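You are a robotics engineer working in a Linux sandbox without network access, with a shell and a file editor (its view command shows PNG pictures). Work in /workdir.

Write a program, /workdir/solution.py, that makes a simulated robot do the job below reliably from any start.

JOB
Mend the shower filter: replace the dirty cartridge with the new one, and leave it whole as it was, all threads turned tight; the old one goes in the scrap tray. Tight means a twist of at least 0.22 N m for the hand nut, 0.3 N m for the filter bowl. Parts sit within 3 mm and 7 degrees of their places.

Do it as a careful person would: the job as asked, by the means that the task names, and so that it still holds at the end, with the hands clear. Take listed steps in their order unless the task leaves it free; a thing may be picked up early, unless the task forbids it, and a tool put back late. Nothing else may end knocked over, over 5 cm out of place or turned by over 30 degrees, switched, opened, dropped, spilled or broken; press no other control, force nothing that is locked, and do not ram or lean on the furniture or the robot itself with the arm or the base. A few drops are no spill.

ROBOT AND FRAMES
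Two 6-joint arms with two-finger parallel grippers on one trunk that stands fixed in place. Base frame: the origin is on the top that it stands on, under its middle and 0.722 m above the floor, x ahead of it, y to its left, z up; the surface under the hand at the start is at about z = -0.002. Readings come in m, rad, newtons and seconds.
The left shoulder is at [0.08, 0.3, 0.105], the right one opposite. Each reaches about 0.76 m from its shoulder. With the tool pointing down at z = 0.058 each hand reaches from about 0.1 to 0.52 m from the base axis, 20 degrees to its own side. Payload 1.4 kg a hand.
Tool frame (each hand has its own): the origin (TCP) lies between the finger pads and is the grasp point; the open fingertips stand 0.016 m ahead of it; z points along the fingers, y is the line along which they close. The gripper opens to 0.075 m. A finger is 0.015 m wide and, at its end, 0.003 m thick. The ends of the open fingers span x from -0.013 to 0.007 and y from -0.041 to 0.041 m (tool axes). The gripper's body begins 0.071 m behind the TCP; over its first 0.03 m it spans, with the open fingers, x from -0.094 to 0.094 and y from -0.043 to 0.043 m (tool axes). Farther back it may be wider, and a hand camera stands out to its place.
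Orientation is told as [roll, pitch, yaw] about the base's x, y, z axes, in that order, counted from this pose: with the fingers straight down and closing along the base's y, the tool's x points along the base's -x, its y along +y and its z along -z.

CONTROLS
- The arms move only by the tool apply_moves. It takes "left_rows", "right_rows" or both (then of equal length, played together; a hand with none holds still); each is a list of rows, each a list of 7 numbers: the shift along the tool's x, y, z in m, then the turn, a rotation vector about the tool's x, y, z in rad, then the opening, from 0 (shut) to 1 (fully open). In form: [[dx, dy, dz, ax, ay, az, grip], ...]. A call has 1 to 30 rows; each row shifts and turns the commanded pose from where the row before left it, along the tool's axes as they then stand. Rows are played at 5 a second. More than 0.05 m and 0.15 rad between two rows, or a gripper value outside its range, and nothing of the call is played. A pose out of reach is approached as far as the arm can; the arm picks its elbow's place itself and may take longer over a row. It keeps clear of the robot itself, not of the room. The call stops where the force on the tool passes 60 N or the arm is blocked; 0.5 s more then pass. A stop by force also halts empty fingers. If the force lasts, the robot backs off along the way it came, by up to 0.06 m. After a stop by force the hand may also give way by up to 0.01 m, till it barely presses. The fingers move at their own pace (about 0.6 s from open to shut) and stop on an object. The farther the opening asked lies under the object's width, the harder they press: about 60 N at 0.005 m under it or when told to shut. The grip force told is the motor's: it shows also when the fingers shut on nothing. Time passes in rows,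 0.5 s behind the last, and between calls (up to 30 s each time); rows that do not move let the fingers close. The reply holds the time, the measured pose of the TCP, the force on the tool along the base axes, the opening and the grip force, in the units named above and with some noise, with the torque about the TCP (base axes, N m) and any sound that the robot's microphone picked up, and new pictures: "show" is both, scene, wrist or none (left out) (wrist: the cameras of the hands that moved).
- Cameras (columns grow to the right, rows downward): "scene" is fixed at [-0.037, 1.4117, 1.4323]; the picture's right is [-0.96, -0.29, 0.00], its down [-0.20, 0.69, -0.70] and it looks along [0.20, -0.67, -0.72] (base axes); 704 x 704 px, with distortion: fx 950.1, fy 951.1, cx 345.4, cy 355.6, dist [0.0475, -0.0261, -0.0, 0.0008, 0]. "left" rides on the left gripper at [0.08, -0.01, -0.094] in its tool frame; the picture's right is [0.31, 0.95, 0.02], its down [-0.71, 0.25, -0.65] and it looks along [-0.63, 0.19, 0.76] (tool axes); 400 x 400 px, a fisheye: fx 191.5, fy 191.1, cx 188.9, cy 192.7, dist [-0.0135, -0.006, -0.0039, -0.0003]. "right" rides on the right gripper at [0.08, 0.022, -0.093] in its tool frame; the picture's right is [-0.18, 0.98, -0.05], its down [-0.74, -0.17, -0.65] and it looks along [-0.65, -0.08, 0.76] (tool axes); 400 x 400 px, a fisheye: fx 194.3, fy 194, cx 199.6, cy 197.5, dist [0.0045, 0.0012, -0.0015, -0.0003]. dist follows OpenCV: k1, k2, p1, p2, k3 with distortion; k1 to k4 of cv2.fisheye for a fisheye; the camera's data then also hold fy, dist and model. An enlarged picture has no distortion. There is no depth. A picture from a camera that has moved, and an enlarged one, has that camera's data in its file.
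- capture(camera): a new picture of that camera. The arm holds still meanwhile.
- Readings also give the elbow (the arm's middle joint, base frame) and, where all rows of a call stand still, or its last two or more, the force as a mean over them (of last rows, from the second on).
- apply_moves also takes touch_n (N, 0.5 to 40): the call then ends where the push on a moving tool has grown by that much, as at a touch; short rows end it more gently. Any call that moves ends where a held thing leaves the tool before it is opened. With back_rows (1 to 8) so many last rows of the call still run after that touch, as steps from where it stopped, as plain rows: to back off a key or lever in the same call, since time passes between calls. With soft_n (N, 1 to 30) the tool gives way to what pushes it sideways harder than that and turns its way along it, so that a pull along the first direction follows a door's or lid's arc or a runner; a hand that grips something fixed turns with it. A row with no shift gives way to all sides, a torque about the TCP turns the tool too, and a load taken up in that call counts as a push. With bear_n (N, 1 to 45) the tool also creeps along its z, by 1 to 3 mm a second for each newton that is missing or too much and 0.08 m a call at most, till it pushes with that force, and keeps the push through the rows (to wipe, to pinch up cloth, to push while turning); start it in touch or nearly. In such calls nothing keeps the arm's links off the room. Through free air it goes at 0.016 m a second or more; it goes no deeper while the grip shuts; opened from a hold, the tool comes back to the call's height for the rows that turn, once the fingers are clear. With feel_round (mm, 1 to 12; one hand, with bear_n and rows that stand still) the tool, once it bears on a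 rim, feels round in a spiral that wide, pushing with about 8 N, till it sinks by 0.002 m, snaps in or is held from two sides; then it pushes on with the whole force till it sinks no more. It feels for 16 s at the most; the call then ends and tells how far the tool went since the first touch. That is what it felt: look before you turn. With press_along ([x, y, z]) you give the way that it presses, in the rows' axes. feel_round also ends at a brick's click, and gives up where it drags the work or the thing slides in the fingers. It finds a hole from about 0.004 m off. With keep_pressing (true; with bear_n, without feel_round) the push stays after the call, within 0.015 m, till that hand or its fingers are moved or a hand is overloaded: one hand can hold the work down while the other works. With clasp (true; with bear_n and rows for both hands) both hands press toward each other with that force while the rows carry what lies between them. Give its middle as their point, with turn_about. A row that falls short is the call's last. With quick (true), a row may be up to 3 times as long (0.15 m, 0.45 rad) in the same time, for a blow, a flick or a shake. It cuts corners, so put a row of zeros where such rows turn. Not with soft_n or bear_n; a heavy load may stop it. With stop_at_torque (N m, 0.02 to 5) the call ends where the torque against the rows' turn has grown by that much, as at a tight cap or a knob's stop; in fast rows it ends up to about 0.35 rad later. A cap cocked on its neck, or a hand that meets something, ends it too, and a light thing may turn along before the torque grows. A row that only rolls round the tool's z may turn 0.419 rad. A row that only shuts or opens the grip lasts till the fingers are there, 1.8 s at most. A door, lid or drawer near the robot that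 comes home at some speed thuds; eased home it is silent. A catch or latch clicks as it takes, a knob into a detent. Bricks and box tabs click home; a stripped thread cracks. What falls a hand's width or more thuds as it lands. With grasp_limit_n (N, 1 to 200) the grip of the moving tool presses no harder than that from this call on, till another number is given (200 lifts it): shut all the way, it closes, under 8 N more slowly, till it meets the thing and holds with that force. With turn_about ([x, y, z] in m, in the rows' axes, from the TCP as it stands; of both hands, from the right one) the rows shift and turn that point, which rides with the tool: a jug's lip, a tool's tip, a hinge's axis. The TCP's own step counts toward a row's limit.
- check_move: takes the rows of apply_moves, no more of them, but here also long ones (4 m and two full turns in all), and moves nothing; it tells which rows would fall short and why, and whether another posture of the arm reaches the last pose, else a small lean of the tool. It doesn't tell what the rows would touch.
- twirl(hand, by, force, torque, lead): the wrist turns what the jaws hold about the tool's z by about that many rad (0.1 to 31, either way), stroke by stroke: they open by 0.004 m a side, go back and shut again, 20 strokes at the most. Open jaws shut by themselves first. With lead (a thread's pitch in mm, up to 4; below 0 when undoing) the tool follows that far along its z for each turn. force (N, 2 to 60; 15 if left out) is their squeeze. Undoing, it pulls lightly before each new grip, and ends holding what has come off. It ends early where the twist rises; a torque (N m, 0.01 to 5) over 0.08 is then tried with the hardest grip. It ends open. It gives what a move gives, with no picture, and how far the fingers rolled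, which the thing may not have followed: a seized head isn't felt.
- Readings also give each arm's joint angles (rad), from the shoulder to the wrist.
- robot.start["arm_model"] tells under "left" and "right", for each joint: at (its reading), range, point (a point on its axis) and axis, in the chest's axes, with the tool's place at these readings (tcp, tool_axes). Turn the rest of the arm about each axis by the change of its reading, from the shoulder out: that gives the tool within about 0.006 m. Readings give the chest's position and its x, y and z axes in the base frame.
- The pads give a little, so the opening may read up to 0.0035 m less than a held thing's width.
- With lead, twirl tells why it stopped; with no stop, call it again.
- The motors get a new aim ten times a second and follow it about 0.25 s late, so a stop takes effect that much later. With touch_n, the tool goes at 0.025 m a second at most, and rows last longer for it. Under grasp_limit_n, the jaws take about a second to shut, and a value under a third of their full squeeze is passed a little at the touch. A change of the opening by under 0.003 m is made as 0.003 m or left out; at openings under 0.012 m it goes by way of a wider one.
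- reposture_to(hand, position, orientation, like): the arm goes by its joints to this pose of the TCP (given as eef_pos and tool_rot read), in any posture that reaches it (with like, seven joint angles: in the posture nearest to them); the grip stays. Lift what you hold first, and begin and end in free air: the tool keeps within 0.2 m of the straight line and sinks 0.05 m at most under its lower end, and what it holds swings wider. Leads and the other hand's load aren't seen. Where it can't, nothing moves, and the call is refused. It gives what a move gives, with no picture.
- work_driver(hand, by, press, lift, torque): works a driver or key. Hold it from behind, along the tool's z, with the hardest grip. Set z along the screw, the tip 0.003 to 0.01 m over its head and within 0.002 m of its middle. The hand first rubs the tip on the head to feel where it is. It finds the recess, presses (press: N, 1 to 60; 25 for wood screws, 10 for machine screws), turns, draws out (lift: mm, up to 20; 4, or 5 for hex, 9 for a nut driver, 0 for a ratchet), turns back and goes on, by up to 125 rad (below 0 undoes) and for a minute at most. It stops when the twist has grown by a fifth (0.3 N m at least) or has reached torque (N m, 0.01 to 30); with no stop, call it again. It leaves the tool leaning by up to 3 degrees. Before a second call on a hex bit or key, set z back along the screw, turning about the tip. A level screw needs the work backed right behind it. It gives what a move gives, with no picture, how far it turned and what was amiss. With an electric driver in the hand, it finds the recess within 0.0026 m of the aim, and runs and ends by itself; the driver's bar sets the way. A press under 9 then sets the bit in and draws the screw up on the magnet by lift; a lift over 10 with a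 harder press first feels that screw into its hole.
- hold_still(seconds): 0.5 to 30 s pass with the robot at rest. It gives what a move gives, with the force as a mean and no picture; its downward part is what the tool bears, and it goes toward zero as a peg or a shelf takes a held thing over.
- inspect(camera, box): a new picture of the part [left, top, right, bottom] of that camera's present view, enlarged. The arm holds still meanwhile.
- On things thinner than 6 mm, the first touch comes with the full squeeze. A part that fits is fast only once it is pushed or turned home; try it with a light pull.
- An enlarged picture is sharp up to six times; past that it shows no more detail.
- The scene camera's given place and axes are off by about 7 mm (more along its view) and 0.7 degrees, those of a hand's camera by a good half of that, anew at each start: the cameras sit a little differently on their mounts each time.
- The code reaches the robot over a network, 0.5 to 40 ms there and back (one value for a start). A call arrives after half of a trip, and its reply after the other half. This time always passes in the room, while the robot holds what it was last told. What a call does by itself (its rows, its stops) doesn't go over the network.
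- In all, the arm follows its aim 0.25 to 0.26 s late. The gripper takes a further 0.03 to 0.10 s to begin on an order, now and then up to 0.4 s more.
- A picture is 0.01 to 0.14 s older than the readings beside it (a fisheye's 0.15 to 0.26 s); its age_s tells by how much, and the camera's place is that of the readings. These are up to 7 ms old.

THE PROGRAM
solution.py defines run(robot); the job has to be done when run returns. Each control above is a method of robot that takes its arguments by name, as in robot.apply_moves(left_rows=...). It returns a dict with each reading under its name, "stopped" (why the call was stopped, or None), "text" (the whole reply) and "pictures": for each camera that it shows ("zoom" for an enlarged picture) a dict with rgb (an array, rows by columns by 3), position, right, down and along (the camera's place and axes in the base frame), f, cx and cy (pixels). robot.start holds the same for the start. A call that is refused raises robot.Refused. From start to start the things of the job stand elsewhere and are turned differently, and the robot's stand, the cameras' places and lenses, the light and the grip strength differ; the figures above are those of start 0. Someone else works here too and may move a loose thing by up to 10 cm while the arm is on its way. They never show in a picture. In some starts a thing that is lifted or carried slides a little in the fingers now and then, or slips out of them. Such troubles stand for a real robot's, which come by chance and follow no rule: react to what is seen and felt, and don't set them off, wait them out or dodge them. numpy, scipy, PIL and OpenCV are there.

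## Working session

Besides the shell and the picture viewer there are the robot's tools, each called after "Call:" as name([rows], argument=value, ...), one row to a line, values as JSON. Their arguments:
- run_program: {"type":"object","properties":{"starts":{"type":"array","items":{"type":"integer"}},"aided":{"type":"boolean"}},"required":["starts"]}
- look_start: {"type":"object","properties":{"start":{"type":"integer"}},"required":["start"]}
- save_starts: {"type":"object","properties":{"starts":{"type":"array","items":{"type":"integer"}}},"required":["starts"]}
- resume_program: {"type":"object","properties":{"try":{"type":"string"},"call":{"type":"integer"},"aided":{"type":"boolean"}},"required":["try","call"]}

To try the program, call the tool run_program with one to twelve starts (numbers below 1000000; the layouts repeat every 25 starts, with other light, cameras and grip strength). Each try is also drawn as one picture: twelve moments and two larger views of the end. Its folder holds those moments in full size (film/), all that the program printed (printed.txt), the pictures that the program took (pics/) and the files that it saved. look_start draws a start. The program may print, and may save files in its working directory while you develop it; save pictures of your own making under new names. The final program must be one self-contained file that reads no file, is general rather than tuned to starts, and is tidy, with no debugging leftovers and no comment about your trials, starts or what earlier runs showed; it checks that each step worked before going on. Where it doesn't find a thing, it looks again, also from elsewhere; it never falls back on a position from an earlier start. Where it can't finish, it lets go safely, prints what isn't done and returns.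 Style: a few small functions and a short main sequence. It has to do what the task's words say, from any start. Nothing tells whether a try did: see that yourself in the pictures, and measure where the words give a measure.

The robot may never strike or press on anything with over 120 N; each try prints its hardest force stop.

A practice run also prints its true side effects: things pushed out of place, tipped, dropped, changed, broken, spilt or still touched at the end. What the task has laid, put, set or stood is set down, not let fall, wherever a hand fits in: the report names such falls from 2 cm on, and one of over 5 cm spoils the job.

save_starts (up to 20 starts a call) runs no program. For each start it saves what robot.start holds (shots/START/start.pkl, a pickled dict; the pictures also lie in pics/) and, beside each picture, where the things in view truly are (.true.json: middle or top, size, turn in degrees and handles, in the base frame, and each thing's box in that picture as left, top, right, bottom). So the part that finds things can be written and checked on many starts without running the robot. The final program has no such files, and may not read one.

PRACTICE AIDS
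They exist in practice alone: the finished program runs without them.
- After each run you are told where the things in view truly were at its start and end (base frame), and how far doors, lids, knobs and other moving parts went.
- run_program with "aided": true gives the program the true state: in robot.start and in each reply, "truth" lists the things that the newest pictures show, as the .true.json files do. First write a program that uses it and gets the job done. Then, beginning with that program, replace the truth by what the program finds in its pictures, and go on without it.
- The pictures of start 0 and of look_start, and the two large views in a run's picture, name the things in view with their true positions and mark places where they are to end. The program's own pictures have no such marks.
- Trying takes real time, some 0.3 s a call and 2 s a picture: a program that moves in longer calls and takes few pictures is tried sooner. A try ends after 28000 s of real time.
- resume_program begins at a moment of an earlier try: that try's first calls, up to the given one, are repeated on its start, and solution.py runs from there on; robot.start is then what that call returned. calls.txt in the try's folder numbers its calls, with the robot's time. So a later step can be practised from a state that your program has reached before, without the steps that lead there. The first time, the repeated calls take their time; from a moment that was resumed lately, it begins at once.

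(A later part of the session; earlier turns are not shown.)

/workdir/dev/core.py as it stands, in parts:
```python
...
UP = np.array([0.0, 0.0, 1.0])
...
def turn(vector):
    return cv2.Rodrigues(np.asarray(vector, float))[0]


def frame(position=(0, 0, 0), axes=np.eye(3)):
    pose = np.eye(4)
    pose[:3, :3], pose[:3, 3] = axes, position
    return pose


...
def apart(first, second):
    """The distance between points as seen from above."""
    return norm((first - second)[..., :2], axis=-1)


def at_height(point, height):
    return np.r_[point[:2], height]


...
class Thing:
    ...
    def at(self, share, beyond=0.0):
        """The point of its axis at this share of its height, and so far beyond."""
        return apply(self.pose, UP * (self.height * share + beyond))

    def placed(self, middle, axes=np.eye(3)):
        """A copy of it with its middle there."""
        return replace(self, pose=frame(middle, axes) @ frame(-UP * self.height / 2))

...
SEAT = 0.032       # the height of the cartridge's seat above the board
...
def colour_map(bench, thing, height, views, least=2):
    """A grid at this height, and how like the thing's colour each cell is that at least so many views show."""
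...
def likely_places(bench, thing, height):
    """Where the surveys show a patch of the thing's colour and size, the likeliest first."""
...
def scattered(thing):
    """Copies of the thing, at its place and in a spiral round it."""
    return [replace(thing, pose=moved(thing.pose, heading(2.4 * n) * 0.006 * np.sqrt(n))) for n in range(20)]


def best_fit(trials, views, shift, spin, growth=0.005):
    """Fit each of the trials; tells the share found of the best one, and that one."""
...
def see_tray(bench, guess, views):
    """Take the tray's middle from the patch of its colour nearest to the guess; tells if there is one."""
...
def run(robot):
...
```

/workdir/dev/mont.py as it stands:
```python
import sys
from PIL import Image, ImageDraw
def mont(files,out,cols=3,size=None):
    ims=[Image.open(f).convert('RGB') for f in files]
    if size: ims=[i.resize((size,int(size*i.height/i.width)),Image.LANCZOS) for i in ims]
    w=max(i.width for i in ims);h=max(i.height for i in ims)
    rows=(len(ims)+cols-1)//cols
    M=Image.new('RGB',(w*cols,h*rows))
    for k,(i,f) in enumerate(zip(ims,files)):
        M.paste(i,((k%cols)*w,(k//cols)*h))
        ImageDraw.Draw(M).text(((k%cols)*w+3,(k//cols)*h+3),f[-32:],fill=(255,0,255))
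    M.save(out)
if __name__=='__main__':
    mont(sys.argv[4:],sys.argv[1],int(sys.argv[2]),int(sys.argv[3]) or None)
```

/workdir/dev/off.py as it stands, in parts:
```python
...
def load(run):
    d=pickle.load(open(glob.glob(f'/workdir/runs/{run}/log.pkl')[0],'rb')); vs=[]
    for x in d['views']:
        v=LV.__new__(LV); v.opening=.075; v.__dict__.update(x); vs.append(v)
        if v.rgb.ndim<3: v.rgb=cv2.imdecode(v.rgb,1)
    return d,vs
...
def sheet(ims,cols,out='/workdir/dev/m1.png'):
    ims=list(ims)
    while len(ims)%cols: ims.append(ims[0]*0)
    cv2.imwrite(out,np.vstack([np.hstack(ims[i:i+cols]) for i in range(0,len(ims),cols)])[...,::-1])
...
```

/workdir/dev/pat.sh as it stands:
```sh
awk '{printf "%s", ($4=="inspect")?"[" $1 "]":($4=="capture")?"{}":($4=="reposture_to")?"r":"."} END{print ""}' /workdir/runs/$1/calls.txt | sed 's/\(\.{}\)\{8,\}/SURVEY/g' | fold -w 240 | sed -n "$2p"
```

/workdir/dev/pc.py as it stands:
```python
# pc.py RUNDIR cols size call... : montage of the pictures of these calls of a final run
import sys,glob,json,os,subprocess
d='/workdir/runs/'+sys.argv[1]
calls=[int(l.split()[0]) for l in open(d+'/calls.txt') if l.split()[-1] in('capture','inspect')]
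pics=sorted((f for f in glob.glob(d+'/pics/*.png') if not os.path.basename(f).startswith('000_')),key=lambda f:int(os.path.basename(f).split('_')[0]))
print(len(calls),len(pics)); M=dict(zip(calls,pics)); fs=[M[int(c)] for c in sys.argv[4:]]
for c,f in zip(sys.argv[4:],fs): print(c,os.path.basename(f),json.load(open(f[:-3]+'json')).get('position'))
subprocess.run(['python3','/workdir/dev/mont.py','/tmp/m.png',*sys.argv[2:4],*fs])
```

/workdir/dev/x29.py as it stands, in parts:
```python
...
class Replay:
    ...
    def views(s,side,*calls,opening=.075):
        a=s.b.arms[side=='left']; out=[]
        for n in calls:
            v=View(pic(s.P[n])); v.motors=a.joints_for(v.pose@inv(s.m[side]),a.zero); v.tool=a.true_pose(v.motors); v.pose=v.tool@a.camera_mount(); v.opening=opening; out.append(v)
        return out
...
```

Call:
run_program(starts=[577,578,585,586,589,590,592,594,595,598,600,605])

```text
start 577: the program ran to its end; ended at 2151 s after 1400 calls; force stops 0; side effects: none; picture: runs/056_start577/film.png
truly, at the start (base frame, m): new cartridge middle [0.32, -0.157, 0.023], turned -17.0 degrees; spacer disc middle [0.262, 0.341, 0.085], turned -81.0 degrees; carbon block middle [0.261, 0.341, 0.105], turned -81.0 degrees; filter bowl middle [0.262, 0.341, 0.104], turned 176.0 degrees; dirty cartridge middle [0.262, 0.341, 0.062], turned -81.0 degrees; scrap tray top [0.333, 0.206, 0.014], turned -178.0 degrees; filter head middle [0.262, 0.341, 0.07], turned -82.0 degrees; service board middle [0.273, 0.262, 0.007], turned -82.0 degrees; scrap tray middle [0.333, 0.206, 0.021], turned -178.0 degrees; cedar block middle [0.51, 0.38, 0.009], turned 71.0 degrees; blue dish middle [0.608, -0.23, 0.007], turned 93.0 degrees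; teal t-shirt middle [0.536, 0.203, 0.03], its own corners (two of the hem, then the upper outer ends) [[0.612, 0.223, 0.0], [0.555, 0.198, 0.0], [0.501, 0.29, -0.001], [0.61, 0.142, -0.001]], the middle of its top edge [0.453, 0.227, 0.004], 20% lying open; folded yellow t-shirt middle [0.599, -0.051, 0.035], turned 99.0 degrees; folded red t-shirt middle [0.587, -0.045, 0.014], turned 97.0 degrees; linen tray middle [0.592, -0.049, 0.005], turned 98.0 degrees; filter leaflet middle [0.467, 0.655, 0.131], turned -82.0 degrees
truly, at the end (base frame, m): new cartridge middle [0.262, 0.339, 0.062], turned 125.0 degrees; spacer disc middle [0.261, 0.339, 0.085], turned -102.0 degrees; carbon block middle [0.262, 0.34, 0.105], turned -99.0 degrees; filter bowl middle [0.261, 0.34, 0.103], turned -48.0 degrees; dirty cartridge middle [0.329, 0.206, 0.033], turned -122.0 degrees; scrap tray top [0.333, 0.206, 0.014], turned -177.0 degrees; filter head middle [0.261, 0.34, 0.07], turned -83.0 degrees; filter leaflet middle [0.467, 0.655, 0.131], turned -82.0 degrees; service board middle [0.273, 0.262, 0.007], turned -82.0 degrees; scrap tray middle [0.333, 0.206, 0.021], turned -177.0 degrees; cedar block middle [0.51, 0.38, 0.009], turned 71.0 degrees
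The filter is mended and the dirty cartridge is in the scrap tray.

start 578: the program ran to its end; ended at 2535 s after 1587 calls; force stops 0; side effects: none; picture: runs/056_start578/film.png
truly, at the start (base frame, m): new cartridge middle [0.341, -0.523, 0.021], turned -95.0 degrees; spacer disc middle [0.277, -0.136, 0.078], turned -81.0 degrees; carbon block middle [0.277, -0.136, 0.099], turned -81.0 degrees; filter bowl middle [0.277, -0.136, 0.096], turned -81.0 degrees; dirty cartridge middle [0.277, -0.136, 0.055], turned -81.0 degrees; scrap tray top [0.354, -0.35, 0.006], turned -64.0 degrees; scrap tray middle [0.354, -0.35, 0.013], turned -64.0 degrees; service board middle [0.29, -0.214, 0.0], turned -81.0 degrees; teal t-shirt middle [0.554, -0.268, 0.023], its own corners (two of the hem, then the upper outer ends) [[0.629, -0.246, -0.008], [0.573, -0.273, -0.008], [0.517, -0.182, -0.008], [0.629, -0.327, -0.008]], the middle of its top edge [0.47, -0.245, -0.003], 20% lying open; filter leaflet middle [0.483, 0.182, 0.123], turned -82.0 degrees; filter head middle [0.277, -0.136, 0.063], turned -81.0 degrees; cedar block middle [0.575, -0.072, 0.001], turned 142.0 degrees; folded red t-shirt middle [0.607, -0.511, 0.014], turned 99.0 degrees; folded yellow t-shirt middle [0.633, -0.516, 0.041], turned 101.0 degrees; linen tray middle [0.615, -0.519, -0.003], turned 99.0 degrees
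truly, at the end (base frame, m): new cartridge middle [0.277, -0.136, 0.055], turned -26.0 degrees; spacer disc middle [0.277, -0.136, 0.078], turned -145.0 degrees; carbon block middle [0.278, -0.137, 0.099], turned 21.0 degrees; filter bowl middle [0.277, -0.136, 0.096], turned -162.0 degrees; dirty cartridge middle [0.352, -0.349, 0.025], turned -126.0 degrees; scrap tray top [0.353, -0.35, 0.006], turned -64.0 degrees; scrap tray middle [0.353, -0.35, 0.013], turned -64.0 degrees; service board middle [0.29, -0.214, 0.0], turned -81.0 degrees
Trying again, as the fingers missed the spacer disc.
Trying again, as the right arm was stopped in row 4 (right hand): the held thing left the tool.
Trying again, as the right arm was stopped in row 5 (right hand): the held thing left the tool.
The filter is mended and the dirty cartridge is in the scrap tray.

start 585: the program ran to its end; ended at 5799 s after 2749 calls; force stops 0; side effects: none; picture: runs/056_start585/film.png
truly, at the start (base frame, m): new cartridge middle [0.385, -0.506, 0.026], turned -147.0 degrees; spacer disc middle [0.282, -0.11, 0.08], turned -76.0 degrees; carbon block middle [0.282, -0.11, 0.1], turned -76.0 degrees; hand nut middle [0.282, -0.11, 0.122], turned -107.0 degrees; filter bowl middle [0.282, -0.11, 0.098], turned -76.0 degrees; dirty cartridge middle [0.282, -0.11, 0.058], turned -76.0 degrees; scrap tray top [0.363, -0.35, 0.012], turned 79.0 degrees; scrap tray middle [0.363, -0.35, 0.02], turned 79.0 degrees; filter leaflet middle [0.458, 0.229, 0.129], turned -74.0 degrees; service board middle [0.3, -0.184, 0.006], turned -76.0 degrees; teal t-shirt middle [0.568, -0.215, 0.029], its own corners (two of the hem, then the upper outer ends) [[0.641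, -0.187, -0.002], [0.587, -0.218, -0.002], [0.524, -0.132, -0.002], [0.648, -0.267, -0.002]], the middle of its top edge [0.482, -0.199, 0.003], 20% lying open; filter head middle [0.282, -0.11, 0.066], turned -76.0 degrees; cedar block middle [0.475, -0.068, 0.008], turned 96.0 degrees; folded yellow t-shirt middle [0.634, -0.474, 0.048], turned 116.0 degrees; folded red t-shirt middle [0.649, -0.462, 0.023], turned 109.0 degrees; linen tray middle [0.65, -0.459, 0.003], turned 104.0 degrees
truly, at the end (base frame, m): new cartridge middle [0.282, -0.11, 0.058], turned -76.0 degrees; spacer disc middle [0.281, -0.11, 0.08], turned -120.0 degrees; carbon block middle [0.282, -0.11, 0.1], turned -111.0 degrees; hand nut middle [0.282, -0.11, 0.12], turned -20.0 degrees; filter bowl middle [0.249, 0.008, 0.065], turned 28.0 degrees; dirty cartridge middle [0.361, -0.351, 0.03], turned -124.0 degrees; scrap tray top [0.363, -0.35, 0.012], turned 79.0 degrees; scrap tray middle [0.363, -0.35, 0.02], turned 79.0 degrees; service board middle [0.3, -0.184, 0.006], turned -76.0 degrees; filter leaflet middle [0.458, 0.229, 0.129], turned -74.0 degrees
Trying again, as the filter bowl is not to be seen.
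Trying again, as the filter bowl is not to be seen.
Trying again, as the filter bowl is not to be seen.
Trying again, as the filter bowl is not to be seen.
Trying again, as the filter bowl is not to be seen.
Trying again, as the filter bowl is not to be seen.
The job is not finished: the filter bowl could not be put where it belongs. Still to do: install the filter bowl, put back the filter.

start 586: the program ran to its end; ended at 1946 s after 1289 calls; force stops 0; side effects: none; picture: runs/056_start586/film.png
truly, at the start (base frame, m): new cartridge middle [0.228, -0.238, 0.021], turned 179.0 degrees; spacer disc middle [0.271, 0.126, 0.076], turned -83.0 degrees; carbon block middle [0.271, 0.126, 0.095], turned -83.0 degrees; hand nut middle [0.271, 0.126, 0.116], turned 16.0 degrees; filter bowl middle [0.271, 0.126, 0.093], turned -32.0 degrees; dirty cartridge middle [0.271, 0.126, 0.054], turned -83.0 degrees; scrap tray top [0.369, -0.171, 0.008], turned -169.0 degrees; filter leaflet middle [0.475, 0.444, 0.125], turned -83.0 degrees; scrap tray middle [0.369, -0.171, 0.015], turned -169.0 degrees; cedar block middle [0.53, 0.167, 0.003], turned 97.0 degrees; folded yellow t-shirt middle [0.606, -0.25, 0.031], turned 104.0 degrees; folded red t-shirt middle [0.593, -0.263, 0.01], turned 97.0 degrees; filter head middle [0.271, 0.126, 0.061], turned -83.0 degrees; linen tray middle [0.597, -0.263, -0.002], turned 97.0 degrees; blue dish middle [0.538, -0.462, 0.002], turned 97.0 degrees; service board middle [0.281, 0.051, 0.001], turned -83.0 degrees
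truly, at the end (base frame, m): new cartridge middle [0.271, 0.126, 0.054], turned -162.0 degrees; spacer disc middle [0.271, 0.126, 0.076], turned -129.0 degrees; carbon block middle [0.27, 0.126, 0.095], turned 168.0 degrees; filter bowl middle [0.271, 0.126, 0.093], turned 26.0 degrees; dirty cartridge middle [0.367, -0.17, 0.026], turned -135.0 degrees; scrap tray top [0.369, -0.17, 0.008], turned -169.0 degrees; filter leaflet middle [0.475, 0.444, 0.125], turned -83.0 degrees; blue dish middle [0.538, -0.462, 0.002], turned 97.0 degrees
The filter is mended and the dirty cartridge is in the scrap tray.

start 589: the program ran to its end; ended at 1921 s after 1234 calls; force stops 0; side effects: none; picture: runs/056_start589/film.png
truly, at the start (base frame, m): new cartridge middle [0.228, -0.233, 0.017], turned -177.0 degrees; spacer disc middle [0.295, 0.267, 0.08], turned -95.0 degrees; carbon block middle [0.295, 0.267, 0.099], turned -93.0 degrees; filter bowl middle [0.295, 0.267, 0.097], turned -39.0 degrees; dirty cartridge middle [0.295, 0.268, 0.058], turned -95.0 degrees; scrap tray top [0.288, 0.056, 0.013], turned -115.0 degrees; filter head middle [0.295, 0.267, 0.065], turned -93.0 degrees; blue dish middle [0.5, -0.366, 0.006], turned 87.0 degrees; service board middle [0.291, 0.192, 0.006], turned -93.0 degrees; cedar block middle [0.553, 0.239, 0.008], turned 46.0 degrees; folded yellow t-shirt middle [0.56, -0.191, 0.033], turned 87.0 degrees; folded red t-shirt middle [0.55, -0.183, 0.012], turned 84.0 degrees; linen tray middle [0.553, -0.188, 0.003], turned 85.0 degrees; scrap tray middle [0.288, 0.056, 0.02], turned -115.0 degrees; teal t-shirt middle [0.553, 0.07, 0.029], its own corners (two of the hem, then the upper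 outer ends) [[0.631, 0.074, -0.001], [0.57, 0.061, -0.001], [0.537, 0.163, -0.002], [0.612, -0.005, -0.002]], the middle of its top edge [0.477, 0.112, 0.003], 20% lying open; filter leaflet middle [0.58, 0.53, 0.13], turned -95.0 degrees
truly, at the end (base frame, m): new cartridge middle [0.294, 0.266, 0.058], turned 135.0 degrees; spacer disc middle [0.295, 0.267, 0.08], turned 177.0 degrees; carbon block middle [0.295, 0.267, 0.099], turned -45.0 degrees; filter bowl middle [0.295, 0.267, 0.097], turned -83.0 degrees; dirty cartridge middle [0.287, 0.056, 0.03], turned -135.0 degrees; scrap tray top [0.287, 0.057, 0.013], turned -115.0 degrees; filter head middle [0.295, 0.267, 0.065], turned -95.0 degrees; filter leaflet middle [0.58, 0.53, 0.13], turned -95.0 degrees; blue dish middle [0.5, -0.366, 0.006], turned 87.0 degrees; service board middle [0.29, 0.192, 0.006], turned -93.0 degrees
The filter is mended and the dirty cartridge is in the scrap tray.

start 590: the program ran to its end; ended at 1921 s after 1297 calls; force stops 0; side effects: none; picture: runs/056_start590/film.png
truly, at the start (base frame, m): 
truly, at the end (base frame, m): new cartridge middle [0.302, 0.066, 0.057], turned 150.0 degrees; spacer disc middle [0.302, 0.066, 0.079], turned -149.0 degrees; carbon block middle [0.302, 0.066, 0.098], turned -73.0 degrees; filter bowl middle [0.303, 0.066, 0.096], turned -110.0 degrees; dirty cartridge middle [0.327, -0.25, 0.03], turned -44.0 degrees; scrap tray top [0.331, -0.252, 0.012], turned 39.0 degrees; scrap tray middle [0.331, -0.252, 0.019], turned 39.0 degrees; blue dish middle [0.521, -0.54, 0.005], turned 89.0 degrees; filter leaflet middle [0.549, 0.354, 0.129], turned -91.0 degrees
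The filter is mended and the dirty cartridge is in the scrap tray.

start 592: the program ran to its end; ended at 2043 s after 1317 calls; force stops 0; side effects: none; picture: runs/056_start592/film.png
truly, at the start (base frame, m): new cartridge middle [0.321, -0.188, 0.028], turned 39.0 degrees; spacer disc middle [0.277, 0.145, 0.082], turned -76.0 degrees; carbon block middle [0.277, 0.145, 0.101], turned -76.0 degrees; filter bowl middle [0.277, 0.145, 0.099], turned -76.0 degrees; dirty cartridge middle [0.277, 0.145, 0.06], turned -76.0 degrees; scrap tray top [0.392, -0.105, 0.014], turned -72.0 degrees; cedar block middle [0.47, 0.195, 0.01], turned 96.0 degrees; filter head middle [0.277, 0.145, 0.067], turned -76.0 degrees; service board middle [0.296, 0.071, 0.007], turned -76.0 degrees; scrap tray middle [0.392, -0.105, 0.02], turned -72.0 degrees; filter leaflet middle [0.445, 0.486, 0.131], turned -73.0 degrees; teal t-shirt middle [0.564, 0.042, 0.031], its own corners (two of the hem, then the upper outer ends) [[0.637, 0.07, 0.0], [0.583, 0.039, 0.0], [0.519, 0.124, 0.0], [0.644, -0.01, 0.0]], the middle of its top edge [0.478, 0.057, 0.005], 20% lying open; folded yellow t-shirt middle [0.655, -0.204, 0.038], turned 105.0 degrees; folded red t-shirt middle [0.642, -0.199, 0.016], turned 103.0 degrees; linen tray middle [0.647, -0.202, 0.004], turned 104.0 degrees; blue dish middle [0.678, -0.387, 0.007], turned 94.0 degrees
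truly, at the end (base frame, m): new cartridge middle [0.277, 0.145, 0.06], turned 88.0 degrees; spacer disc middle [0.277, 0.144, 0.082], turned -105.0 degrees; carbon block middle [0.277, 0.145, 0.101], turned -106.0 degrees; filter bowl middle [0.277, 0.145, 0.099], turned -64.0 degrees; dirty cartridge middle [0.392, -0.103, 0.032], turned -125.0 degrees; scrap tray top [0.392, -0.104, 0.014], turned -72.0 degrees; filter leaflet middle [0.445, 0.486, 0.131], turned -73.0 degrees; filter head middle [0.277, 0.145, 0.067], turned -77.0 degrees
The filter is mended and the dirty cartridge is in the scrap tray.

start 594: the program ran to its end; ended at 2878 s after 1929 calls; force stops 0; side effects: none; picture: runs/056_start594/film.png
truly, at the start (base frame, m): new cartridge middle [0.238, -0.158, 0.03], turned 60.0 degrees; spacer disc middle [0.273, 0.207, 0.086], turned -91.0 degrees; carbon block middle [0.274, 0.208, 0.106], turned -92.0 degrees; hand nut middle [0.273, 0.208, 0.13], turned 3.0 degrees; filter bowl middle [0.273, 0.208, 0.105], turned 95.0 degrees; dirty cartridge middle [0.273, 0.207, 0.063], turned -91.0 degrees; scrap tray top [0.312, 0.061, 0.015], turned 103.0 degrees; filter head middle [0.273, 0.208, 0.071], turned -91.0 degrees; folded yellow t-shirt middle [0.547, -0.23, 0.035], turned 90.0 degrees; service board middle [0.272, 0.13, 0.008], turned -91.0 degrees; folded red t-shirt middle [0.536, -0.222, 0.014], turned 88.0 degrees; linen tray middle [0.54, -0.226, 0.005], turned 89.0 degrees; scrap tray middle [0.312, 0.061, 0.022], turned 103.0 degrees; cedar block middle [0.558, 0.212, 0.01], turned 86.0 degrees; blue dish middle [0.561, -0.412, 0.009], turned 90.0 degrees; teal t-shirt middle [0.523, 0.031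, 0.031], its own corners (two of the hem, then the upper outer ends) [[0.601, 0.04, 0.001], [0.541, 0.024, 0.001], [0.501, 0.123, 0.0], [0.587, -0.039, 0.0]], the middle of its top edge [0.444, 0.068, 0.005], 20% lying open
truly, at the end (base frame, m): new cartridge middle [0.273, 0.209, 0.063], turned 118.0 degrees; spacer disc middle [0.273, 0.208, 0.086], turned -138.0 degrees; carbon block middle [0.273, 0.208, 0.106], turned -110.0 degrees; hand nut middle [0.273, 0.209, 0.128], turned -99.0 degrees; filter bowl middle [0.273, 0.209, 0.104], turned -5.0 degrees; dirty cartridge middle [0.306, 0.073, 0.034], turned -127.0 degrees; scrap tray top [0.312, 0.061, 0.015], turned 103.0 degrees; filter leaflet middle [0.514, 0.493, 0.132], turned -89.0 degrees; filter head middle [0.273, 0.209, 0.071], turned -92.0 degrees
truly, parts that move: brown carton left wall turns from 90 (shut) to 0 (open) degrees: 2 at the start, 2 to 2 on the way, 2 at the end; brown carton left bottom flap turns from 90 (shut) to 0 (open) degrees: 0 at the start, 0 to 0 on the way, 0 at the end; brown carton back wall turns from 90 (shut) to 0 (open) degrees: 178 at the start, 178 to 178 on the way, 178 at the end; brown carton back bottom flap turns from 90 (shut) to 0 (open) degrees: 0 at the start, 0 to 0 on the way, 0 at the end; brown carton right bottom flap turns from 90 (shut) to 0 (open) degrees: -0 at the start, -0 to -0 on the way, -0 at the end
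  return _methods._mean(a, axis=axis, dtype=dtype,
  ret = um.true_divide(
Trying again, as the scrap tray is not to be seen.
Trying again, as the scrap tray is not to be seen.
The filter is mended and the dirty cartridge is in the scrap tray.

start 595: the program ran to its end; ended at 1904 s after 1223 calls; force stops 0; side effects: none; picture: runs/056_start595/film.png
truly, at the start (base frame, m): new cartridge middle [0.164, -0.152, 0.027], turned -75.0 degrees; spacer disc middle [0.269, 0.211, 0.084], turned -90.0 degrees; carbon block middle [0.27, 0.21, 0.105], turned -90.0 degrees; filter bowl middle [0.27, 0.211, 0.103], turned 57.0 degrees; dirty cartridge middle [0.27, 0.211, 0.061], turned -90.0 degrees; filter head middle [0.27, 0.211, 0.069], turned -91.0 degrees; cedar block middle [0.486, 0.189, 0.007], turned 43.0 degrees; folded yellow t-shirt middle [0.543, -0.227, 0.032], turned 90.0 degrees; folded red t-shirt middle [0.532, -0.219, 0.011], turned 88.0 degrees; blue dish middle [0.499, -0.407, 0.005], turned 81.0 degrees; linen tray middle [0.536, -0.224, 0.002], turned 89.0 degrees; filter leaflet middle [0.512, 0.498, 0.129], turned -90.0 degrees; service board middle [0.268, 0.132, 0.006], turned -91.0 degrees; scrap tray middle [0.272, 0.073, 0.02], turned 0.0 degrees; teal t-shirt middle [0.519, 0.034, 0.029], its own corners (two of the hem, then the upper outer ends) [[0.597, 0.042, -0.002], [0.537, 0.026, -0.002], [0.498, 0.125, -0.002], [0.583, -0.037, -0.002]], the middle of its top edge [0.441, 0.071, 0.003], 20% lying open
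truly, at the end (base frame, m): new cartridge middle [0.268, 0.212, 0.061], turned -162.0 degrees; spacer disc middle [0.267, 0.212, 0.084], turned -80.0 degrees; carbon block middle [0.267, 0.212, 0.105], turned -82.0 degrees; hand nut middle [0.267, 0.212, 0.126], turned -54.0 degrees; filter bowl middle [0.267, 0.212, 0.102], turned -55.0 degrees; dirty cartridge middle [0.267, 0.075, 0.031], turned -45.0 degrees; scrap tray top [0.271, 0.073, 0.012], turned 0.0 degrees; filter leaflet middle [0.512, 0.498, 0.129], turned -90.0 degrees; filter head middle [0.267, 0.212, 0.069], turned -92.0 degrees; blue dish middle [0.499, -0.407, 0.005], turned 81.0 degrees
The filter is mended and the dirty cartridge is in the scrap tray.

start 598: the program ran to its end; ended at 1823 s after 1191 calls; force stops 0; side effects: none; picture: runs/056_start598/film.png
truly, at the start (base frame, m): new cartridge middle [0.231, -0.227, 0.02], turned 29.0 degrees; spacer disc middle [0.31, 0.216, 0.074], turned -101.0 degrees; carbon block middle [0.31, 0.216, 0.093], turned -101.0 degrees; filter bowl middle [0.31, 0.215, 0.092], turned 137.0 degrees; dirty cartridge middle [0.309, 0.216, 0.052], turned -101.0 degrees; scrap tray top [0.341, 0.031, 0.006], turned -160.0 degrees; folded yellow t-shirt middle [0.505, -0.256, 0.027], turned 81.0 degrees; filter head middle [0.31, 0.215, 0.059], turned -100.0 degrees; folded red t-shirt middle [0.496, -0.247, 0.006], turned 79.0 degrees; linen tray middle [0.499, -0.252, -0.003], turned 80.0 degrees; blue dish middle [0.418, -0.42, 0.0], turned 77.0 degrees; service board middle [0.295, 0.142, 0.0], turned -100.0 degrees; filter leaflet middle [0.591, 0.456, 0.124], turned -101.0 degrees; scrap tray middle [0.341,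 0.031, 0.014], turned -160.0 degrees; teal t-shirt middle [0.523, 0.005, 0.023], its own corners (two of the hem, then the upper outer ends) [[0.601, 0.001, -0.008], [0.539, -0.005, -0.008], [0.516, 0.099, -0.008], [0.574, -0.075, -0.008]], the middle of its top edge [0.451, 0.054, -0.003], 20% lying open
truly, at the end (base frame, m): new cartridge middle [0.308, 0.215, 0.052], turned -169.0 degrees; spacer disc middle [0.308, 0.216, 0.074], turned -103.0 degrees; carbon block middle [0.309, 0.216, 0.093], turned -84.0 degrees; filter bowl middle [0.309, 0.216, 0.091], turned -26.0 degrees; dirty cartridge middle [0.337, 0.032, 0.024], turned -127.0 degrees; scrap tray top [0.34, 0.031, 0.006], turned -160.0 degrees; blue dish middle [0.418, -0.42, 0.0], turned 77.0 degrees; filter head middle [0.309, 0.216, 0.059], turned -102.0 degrees; filter leaflet middle [0.591, 0.456, 0.124], turned -101.0 degrees
The filter is mended and the dirty cartridge is in the scrap tray.

start 600: the program ran to its end; ended at 1862 s after 1246 calls; force stops 0; side effects: none; picture: runs/056_start600/film.png
truly, at the start (base frame, m): new cartridge middle [0.197, -0.242, 0.017], turned -22.0 degrees; spacer disc middle [0.321, 0.225, 0.08], turned -98.0 degrees; carbon block middle [0.321, 0.225, 0.099], turned -97.0 degrees; filter bowl middle [0.321, 0.225, 0.098], turned 88.0 degrees; dirty cartridge middle [0.32, 0.225, 0.058], turned -99.0 degrees; scrap tray top [0.326, -0.003, 0.013], turned 180.0 degrees; filter head middle [0.321, 0.225, 0.066], turned -100.0 degrees; folded yellow t-shirt middle [0.521, -0.239, 0.034], turned 81.0 degrees; blue dish middle [0.43, -0.41, 0.006], turned 72.0 degrees; folded red t-shirt middle [0.512, -0.23, 0.013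], turned 78.0 degrees; linen tray middle [0.515, -0.235, 0.004], turned 79.0 degrees; cedar block middle [0.527, 0.19, 0.009], turned 69.0 degrees; service board middle [0.307, 0.153, 0.007], turned -100.0 degrees; filter leaflet middle [0.617, 0.476, 0.13], turned -105.0 degrees; scrap tray middle [0.326, -0.003, 0.019], turned 180.0 degrees; teal t-shirt middle [0.542, 0.022, 0.03], its own corners (two of the hem, then the upper outer ends) [[0.62, 0.017, -0.001], [0.558, 0.011, -0.001], [0.536, 0.115, -0.001], [0.593, -0.059, -0.001]], the middle of its top edge [0.471, 0.072, 0.004], 20% lying open
truly, at the end (base frame, m): new cartridge middle [0.319, 0.226, 0.058], turned -16.0 degrees; spacer disc middle [0.319, 0.226, 0.08], turned -129.0 degrees; carbon block middle [0.319, 0.227, 0.099], turned -64.0 degrees; filter bowl middle [0.32, 0.226, 0.097], turned -99.0 degrees; dirty cartridge middle [0.325, 0.0, 0.03], turned -126.0 degrees; scrap tray top [0.326, -0.003, 0.013], turned 180.0 degrees; blue dish middle [0.43, -0.41, 0.006], turned 72.0 degrees; filter head middle [0.32, 0.226, 0.066], turned -102.0 degrees
The filter is mended and the dirty cartridge is in the scrap tray.

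start 605: the program ran to its end; ended at 2204 s after 1460 calls; force stops 0; side effects: none; picture: runs/056_start605/film.png
truly, at the start (base frame, m): new cartridge middle [0.146, -0.116, 0.019], turned 76.0 degrees; spacer disc middle [0.36, 0.169, 0.085], turned -101.0 degrees; carbon block middle [0.36, 0.169, 0.105], turned -101.0 degrees; filter bowl middle [0.36, 0.169, 0.105], turned -105.0 degrees; dirty cartridge middle [0.36, 0.169, 0.062], turned -101.0 degrees; scrap tray top [0.4, -0.001, 0.015], turned -98.0 degrees; filter head middle [0.36, 0.169, 0.07], turned -101.0 degrees; folded yellow t-shirt middle [0.551, -0.31, 0.035], turned 80.0 degrees; folded red t-shirt middle [0.542, -0.301, 0.014], turned 77.0 degrees; linen tray middle [0.545, -0.306, 0.005], turned 79.0 degrees; cedar block middle [0.544, 0.158, 0.022], turned 82.0 degrees; blue dish middle [0.482, -0.471, 0.008], turned 79.0 degrees; service board middle [0.345, 0.093, 0.008], turned -101.0 degrees; filter leaflet middle [0.666, 0.398, 0.131], turned -102.0 degrees; scrap tray middle [0.4, -0.001, 0.022], turned -98.0 degrees; teal t-shirt middle [0.574, -0.049, 0.031], its own corners (two of the hem, then the upper outer ends) [[0.652, -0.055, 0.0], [0.59, -0.06, 0.0], [0.569, 0.044, 0.0], [0.624, -0.131, 0.0]], the middle of its top edge [0.503, 0.001, 0.005], 20% lying open
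truly, at the end (base frame, m): new cartridge middle [0.36, 0.17, 0.062], turned 10.0 degrees; spacer disc middle [0.359, 0.169, 0.085], turned -103.0 degrees; carbon block middle [0.36, 0.169, 0.105], turned -96.0 degrees; hand nut middle [0.36, 0.169, 0.126], turned 71.0 degrees; filter bowl middle [0.36, 0.169, 0.103], turned -57.0 degrees; dirty cartridge middle [0.398, -0.001, 0.033], turned -118.0 degrees; scrap tray top [0.399, -0.001, 0.015], turned -98.0 degrees; blue dish middle [0.482, -0.471, 0.008], turned 79.0 degrees
Trying again, as the fingers missed the new cartridge.
The filter is mended and the dirty cartridge is in the scrap tray.
```

```bash
cd /workdir/dev
bash pat.sh 056_start585 1,9 | cut -c1-240; echo; bash pat.sh 056_start594 3,6
```

```text
{}{}..rSURVEY...rSURVEY....r{}.r{}.r{}.r[96].r[99].r[102]{}.r{}.r{}.r{}.r[115].r[118].r[121]..r{}.r{}.r{}.r[134].r[137].r[140].r[143].r[146].r[149].r[152].r[155].r[158].[160].[162].......[170].[172].....[178].[180].......[188].[190]........
[199].[201].........[211].[213]..........[224].[226].........[236].[238]........[247].[249]........[258].r[261].r[264].....................[286].r[289].r[292].r[295].[297].[299].......[307].[309].......[317].[319].....[325].[327].....[333].
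[335]...........[347].[349]..........[360].[362]..........[373].[375].........[385].[387]........[396].[398]...........[410].[412]..........[423].r[426].r[429].......................[453].r[456].r[459].r[462].r[465].....[471].r[474].r[477].
..................[497].r[500].r[503].r[506].r[509]...[513].r[516].r[519].......................[543].r[546].r[549].r[552].r[555]...[559].r{}.r{}.r{}.r[571].r[574]........................[599].r{}.r{}.r{}.r[611].r[614].r[617]..r[621].r[624]
.r[627].r[630]...[634].r[637].r[640]........[649].................r[668].r[671].r[674].r[677].r[680].r[683].r[686].r[689].r[692].r[695]...[699].r[702].r[705]........[714]................r[732].r[735].r[738].r[741].r[744].r[747].r[750].r[753
].r[756].r[759]....[764].r[767].r[770]..........[781]................r[799].r[802].r[805].r[808].r[811].r[814].r[817].r[820].r[823].r[826]......[833].r[836].r[839]...........[851]......[858].[860]........[869].[871].......[879].[881]......[
888].[890]........[899].[901].......[909].[911]......[918].[920].......[928].[930]........[939].[941]........[950].[952]......[959].[961]........[970].[972].......[980].[982].........................r[1009].r[1012].r[1015].r[1018].r[1021].r
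[1024].r[1027].r[1030].r[1033].rSURVEY...rSURVEY....r[1117].r[1120].r[1123].r[1126].r[1129].r[1132].r[1135].r[1138].r[1141].r[1144].r[1147].r[1150].r[1153].r[1156].r[1159].r[1162].r[1165].r[1168].rSURVEY...rSURVEY....r[1252].r[1255].r[1258]
.r[1261].r[1264].r[1267].r[1270].r[1273].r[1276].r[1279].r[1282].r[1285].r[1288].r[1291].r[1294].r[1297].r[1300].r[1303]..r[1307].r[1310].r[1313].r[1316].r[1319].r[1322].rSURVEY...rSURVEY....r[1406].r[1409].r[1412].r[1415].r[1418].r[1421].r

].[337].........[347].[349]........[358].[360]...........[372].[374]..........[385].[387].........[397].[399]........[408].[410]...........[422].[424]..........[435].[437].......[445].r[448].r[451]......................[474].r[477].r[480].r
[483].r[486]....[491].r[494].r[497]...................[517].r[520].r[523].r[526].r[529]...[533].r[536].r[539].....................[561].r[564].r[567].r[570].r[573]....[578].r{}.r{}.r{}.r[590].r[593]....................[614].r{}.r{}.r{}..rSU
RVEY...rSURVEY.r{}.r{}.r{}...r{}.r{}.r{}.r{}.r{}.r{}..r{}.r{}.r{}.r{}.r{}.r{}..r{}.r{}.r{}.rSURVEY...rSURVEY.r{}.r{}.r{}...r{}.r{}.r{}.r{}.r{}.r{}..r{}.r{}.r{}.r{}.r{}.r{}..r{}.r{}.r{}..r[900].r[903].r[906].r[909]...[913].r{}.r{}.r{}.r[925]
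.r[928].....................[950].r{}.r{}.r{}..rSURVEY...rSURVEY.r{}.r{}.r{}...r{}.r{}.r{}.r{}.r{}.r{}..r{}.r{}.r{}.r{}.r{}.r{}..r{}.r{}.r{}..rSURVEY...rSURVEY.r{}.r{}.r{}...r{}.r{}.r{}.r{}.r{}.r{}..r{}.r{}.r{}.r{}.r{}.r{}..r{}.r{}.r{}.r[12
```

Call:
save_starts(starts=[585,594])

```text
shots/585: start.pkl, pics/000_scene.true.json, pics/000_right.true.json, pics/000_left.true.json
shots/594: start.pkl, pics/000_scene.true.json, pics/000_right.true.json, pics/000_left.true.json
```

View /workdir/runs/056_start585/film.png

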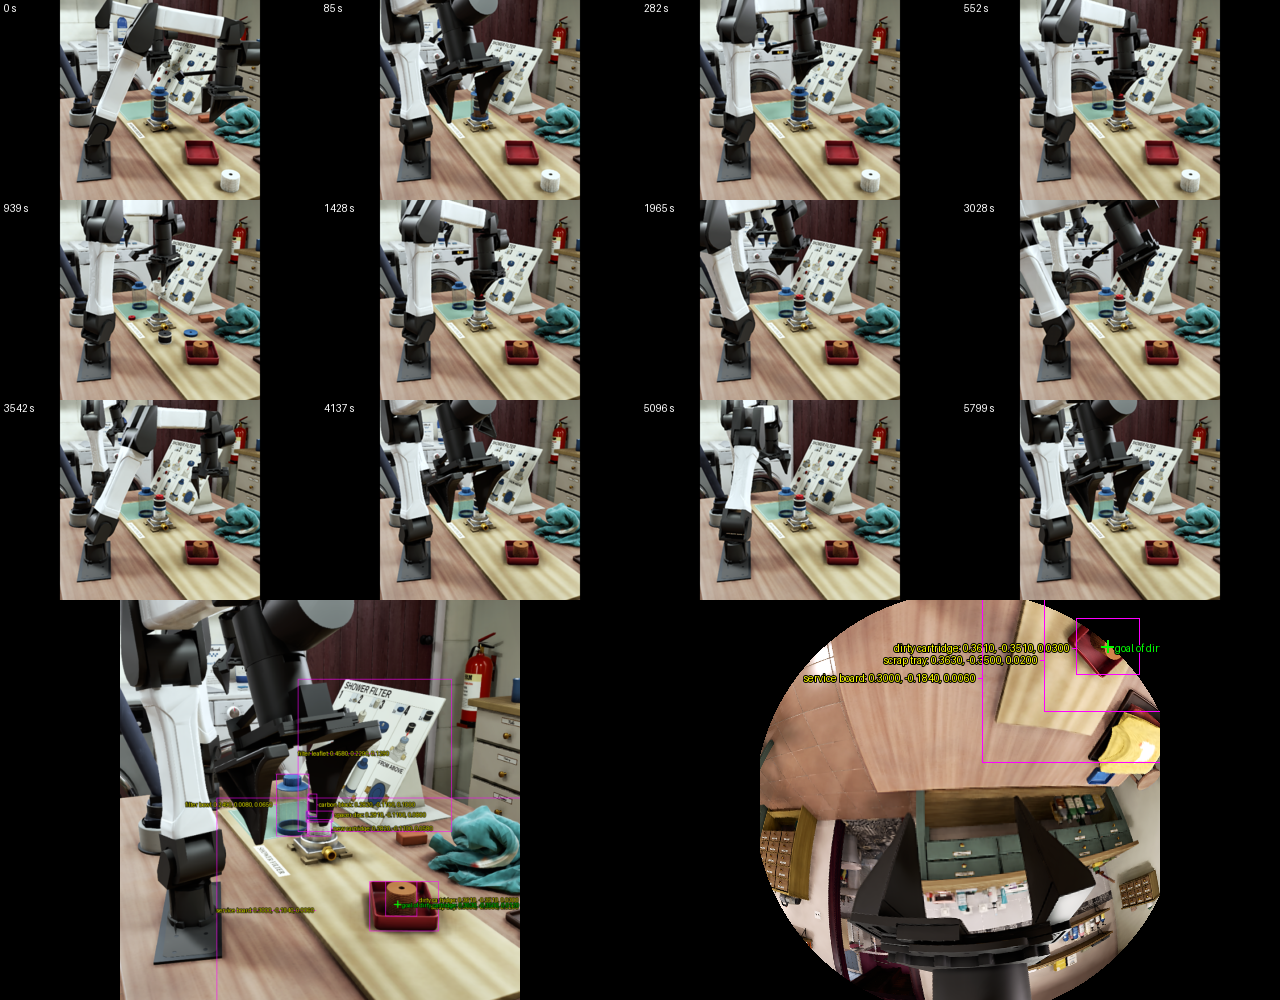

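```bash
cd /workdir/dev; python3 pc.py 056_start585 6 220 286 1018 1021 1024 1027 1033 1117 1120 1123 1126 1132 1135 1141 1144 1150 1153 1159 1168 | cut -c1-90
```

```text
910 910
286 323_zoom.png [0.1745, -0.0073, 0.2101]
1018 1077_zoom.png [0.2624, 0.001, 0.2396]
1021 1080_zoom.png [0.1295, 0.0719, 0.2416]
1024 1083_zoom.png [0.1775, 0.0025, 0.2333]
1027 1087_zoom.png [0.2696, -0.2141, 0.2773]
1033 1093_zoom.png [0.1943, -0.1717, 0.2746]
1117 1178_zoom.png [0.2994, -0.0217, 0.2483]
1120 1181_zoom.png [0.1758, 0.0649, 0.2489]
1123 1184_zoom.png [0.2168, -0.007, 0.2428]
1126 1188_zoom.png [0.4146, -0.3087, 0.2211]
1132 1194_zoom.png [0.3715, -0.2329, 0.2203]
1135 1197_zoom.png [0.4004, -0.2583, 0.2202]
1141 1203_zoom.png [0.3449, -0.1935, 0.2204]
1144 1206_zoom.png [0.2902, -0.1302, 0.2265]
1150 1212_zoom.png [0.2103, -0.1039, 0.2619]
1153 1216_zoom.png [0.2604, -0.1784, 0.2591]
1159 1222_zoom.png [0.1811, -0.1486, 0.2608]
1168 1231_zoom.png [0.387, -0.1911, 0.2098]
```

View /tmp/m.png

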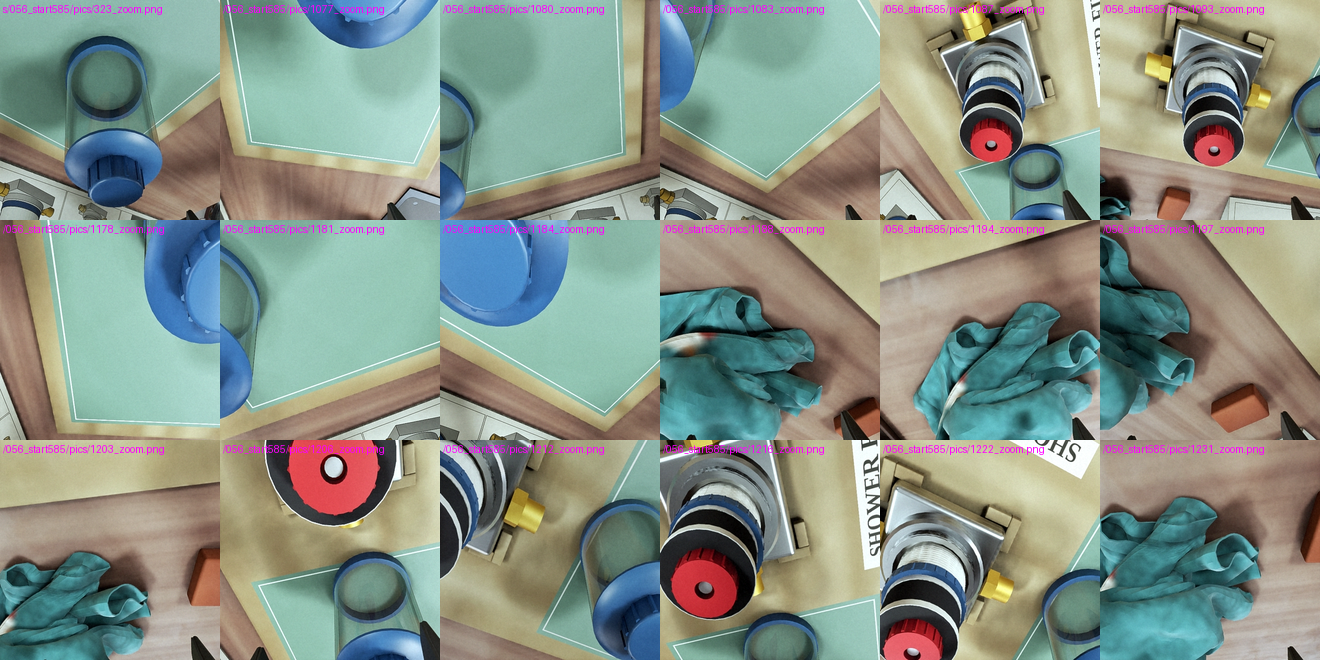

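```bash
cd /workdir/dev; cat > x42.py <<'E'
from x29 import *
def surveys(R,run):
    caps=[int(l.split()[0]) for l in open(f'/workdir/runs/{run}/calls.txt') if l.split()[-1]=='capture']; out=[]; i=0
    while i+18<=len(caps):
        if caps[i+17]-caps[i]==34: out.append(caps[i:i+18]); i+=18
        else: i+=1
    return list(zip(out[::2],out[1::2]))
def truth(start):
    T={}
    for f in glob.glob(f'/workdir/shots/{start}/pics/*.true.json'):
        d=json.load(open(f)); d=d if isinstance(d,list) else d.get('things',d)
        for t in d:
            if 'centre' in t: T[t['name']]=t
    return T
def setup(run):
    R=Replay(run); b=R.b; T=truth(run.split('start')[1]); S=T['filter bowl']['size'][2]/.1143; R.S=surveys(R,run); R.T=T
    for t in (b.mat,b.head,b.filter,*b.parts): t.scale=S
    bd=T['service board']; yaw=np.radians(bd['yaw']+90); b.mat.pose=frame(np.add(bd['centre'],UP*.003)+turn(UP*yaw)@[0,.27*S,0],turn(UP*yaw))
    use(R,0); a=min(b.arms,key=lambda a:apart(a.base,b.mat.at(0))); sh,m=best_fit(scattered(b.mat)[:8],a.views,(.007,.007,.004),(.01,.01,.04)); R.off=m.at(0)-b.mat.at(0); b.mat.pose=m.pose
    b.head.pose=frame(at_height(T['filter head']['centre']+R.off,b.top+SEAT*S)); print(run,'mat',round(sh,2),R.off,len(R.S),'surveys'); return R
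def use(R,k):
    for a,c in zip(R.b.arms,R.S[k]): a.views=R.views(a.side,*c)
def rank(R,part,h,xy):
    P=likely_places(R.b,part,h); d=apart(P,at_height(xy,0)+R.off) if len(P) else np.ones(1); return f'{d.argmin()}:{d.min()*1e3:.0f}'
if __name__=='__main__':
    R=setup('056_start585'); b=R.b
    for k in (1,2,5):
        use(R,k); print([rank(R,b.bowl,b.top+h,(.249,.008)) for h in(.005,.033,.085,.095,.1,.105,.114)])
    R=setup('049_start569'); b=R.b
    for k in (1,2):
        use(R,k); print([rank(R,b.bowl,b.top+h*1.04,(.327,.48)) for h in(.005,.033,.085,.095,.1,.105,.114)],rank(R,b.nut,b.top+.006,(.267,.348)),rank(R,b.block,b.top+.016,(.344,.331)))
E
python3 x42.py; python3 pc.py 056_start594 4 330 581 584 587 614 617 620 623 950 >/dev/null
```

```text
True
056_start585 mat 0.69 [-0.0012 -0.0063 -0.0016] 13 surveys
['2:21', '3:49', '0:17', '0:5', '0:2', '0:10', '0:18']
['2:21', '2:47', '0:17', '0:5', '0:2', '0:10', '0:18']
['1:21', '3:49', '0:17', '0:5', '0:2', '0:6', '0:18']
049_start569 mat 0.68 [ 0.0021 -0.0035 -0.0034] 9 surveys
['2:18', '3:48', '0:19', '0:8', '0:3', '0:9', '0:19'] 0:8 0:10
['3:21', '3:50', '0:19', '0:8', '0:3', '0:9', '0:19'] 0:8 0:10
```

View /tmp/m.png

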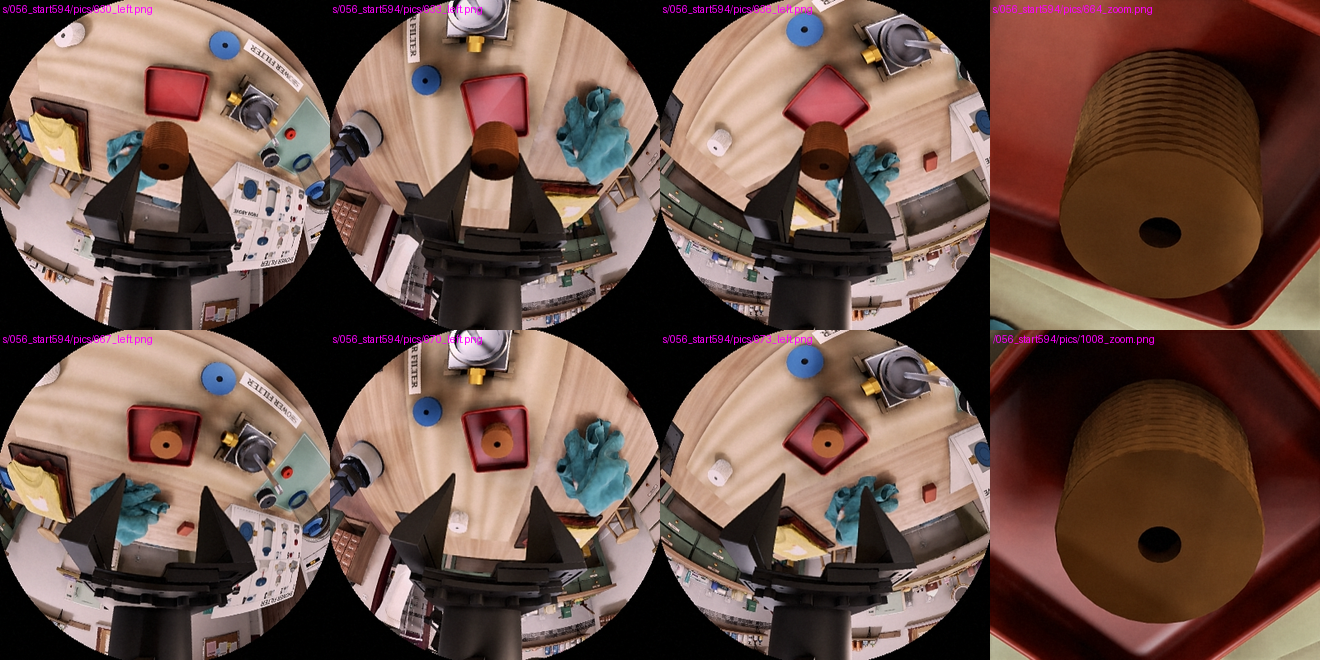

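```bash
cd /workdir/dev; cat > x43.py <<'E'
from x42 import *
R=setup('056_start594'); b=R.b; ims=[]
for calls in((581,584,587),(617,620,623),(953,956,959)):
    V=R.views('left',*calls); P,like=colour_map(b,b.tray,b.top+.012,V,1); i,j=np.unravel_index(apart(P,np.array([.312,.061,0])).argmin(),like.shape); w=np.s_[i-30:i+30,j-30:j+30]
    m=gaussian_filter(like,1)>.4; o=binary_opening(binary_fill_holes(m),iterations=3)
    ims+=[cv2.resize(np.dstack([(x[w]*255).astype(np.uint8)]*3),(240,240),interpolation=0) for x in(like,m,o)]
    print(see_tray(b,b.tray.placed(np.array([.312,.061,.02])),V),b.tray.at(0)-R.off)
sheet(ims,3,'/tmp/m.png')
E
python3 x43.py
```

```text
True
056_start594 mat 0.68 [ 0.0023 -0.0044 -0.002 ] 5 surveys
True [0.3151 0.0679 0.011 ]
False [0.3151 0.0679 0.011 ]
False [0.3151 0.0679 0.011 ]
```

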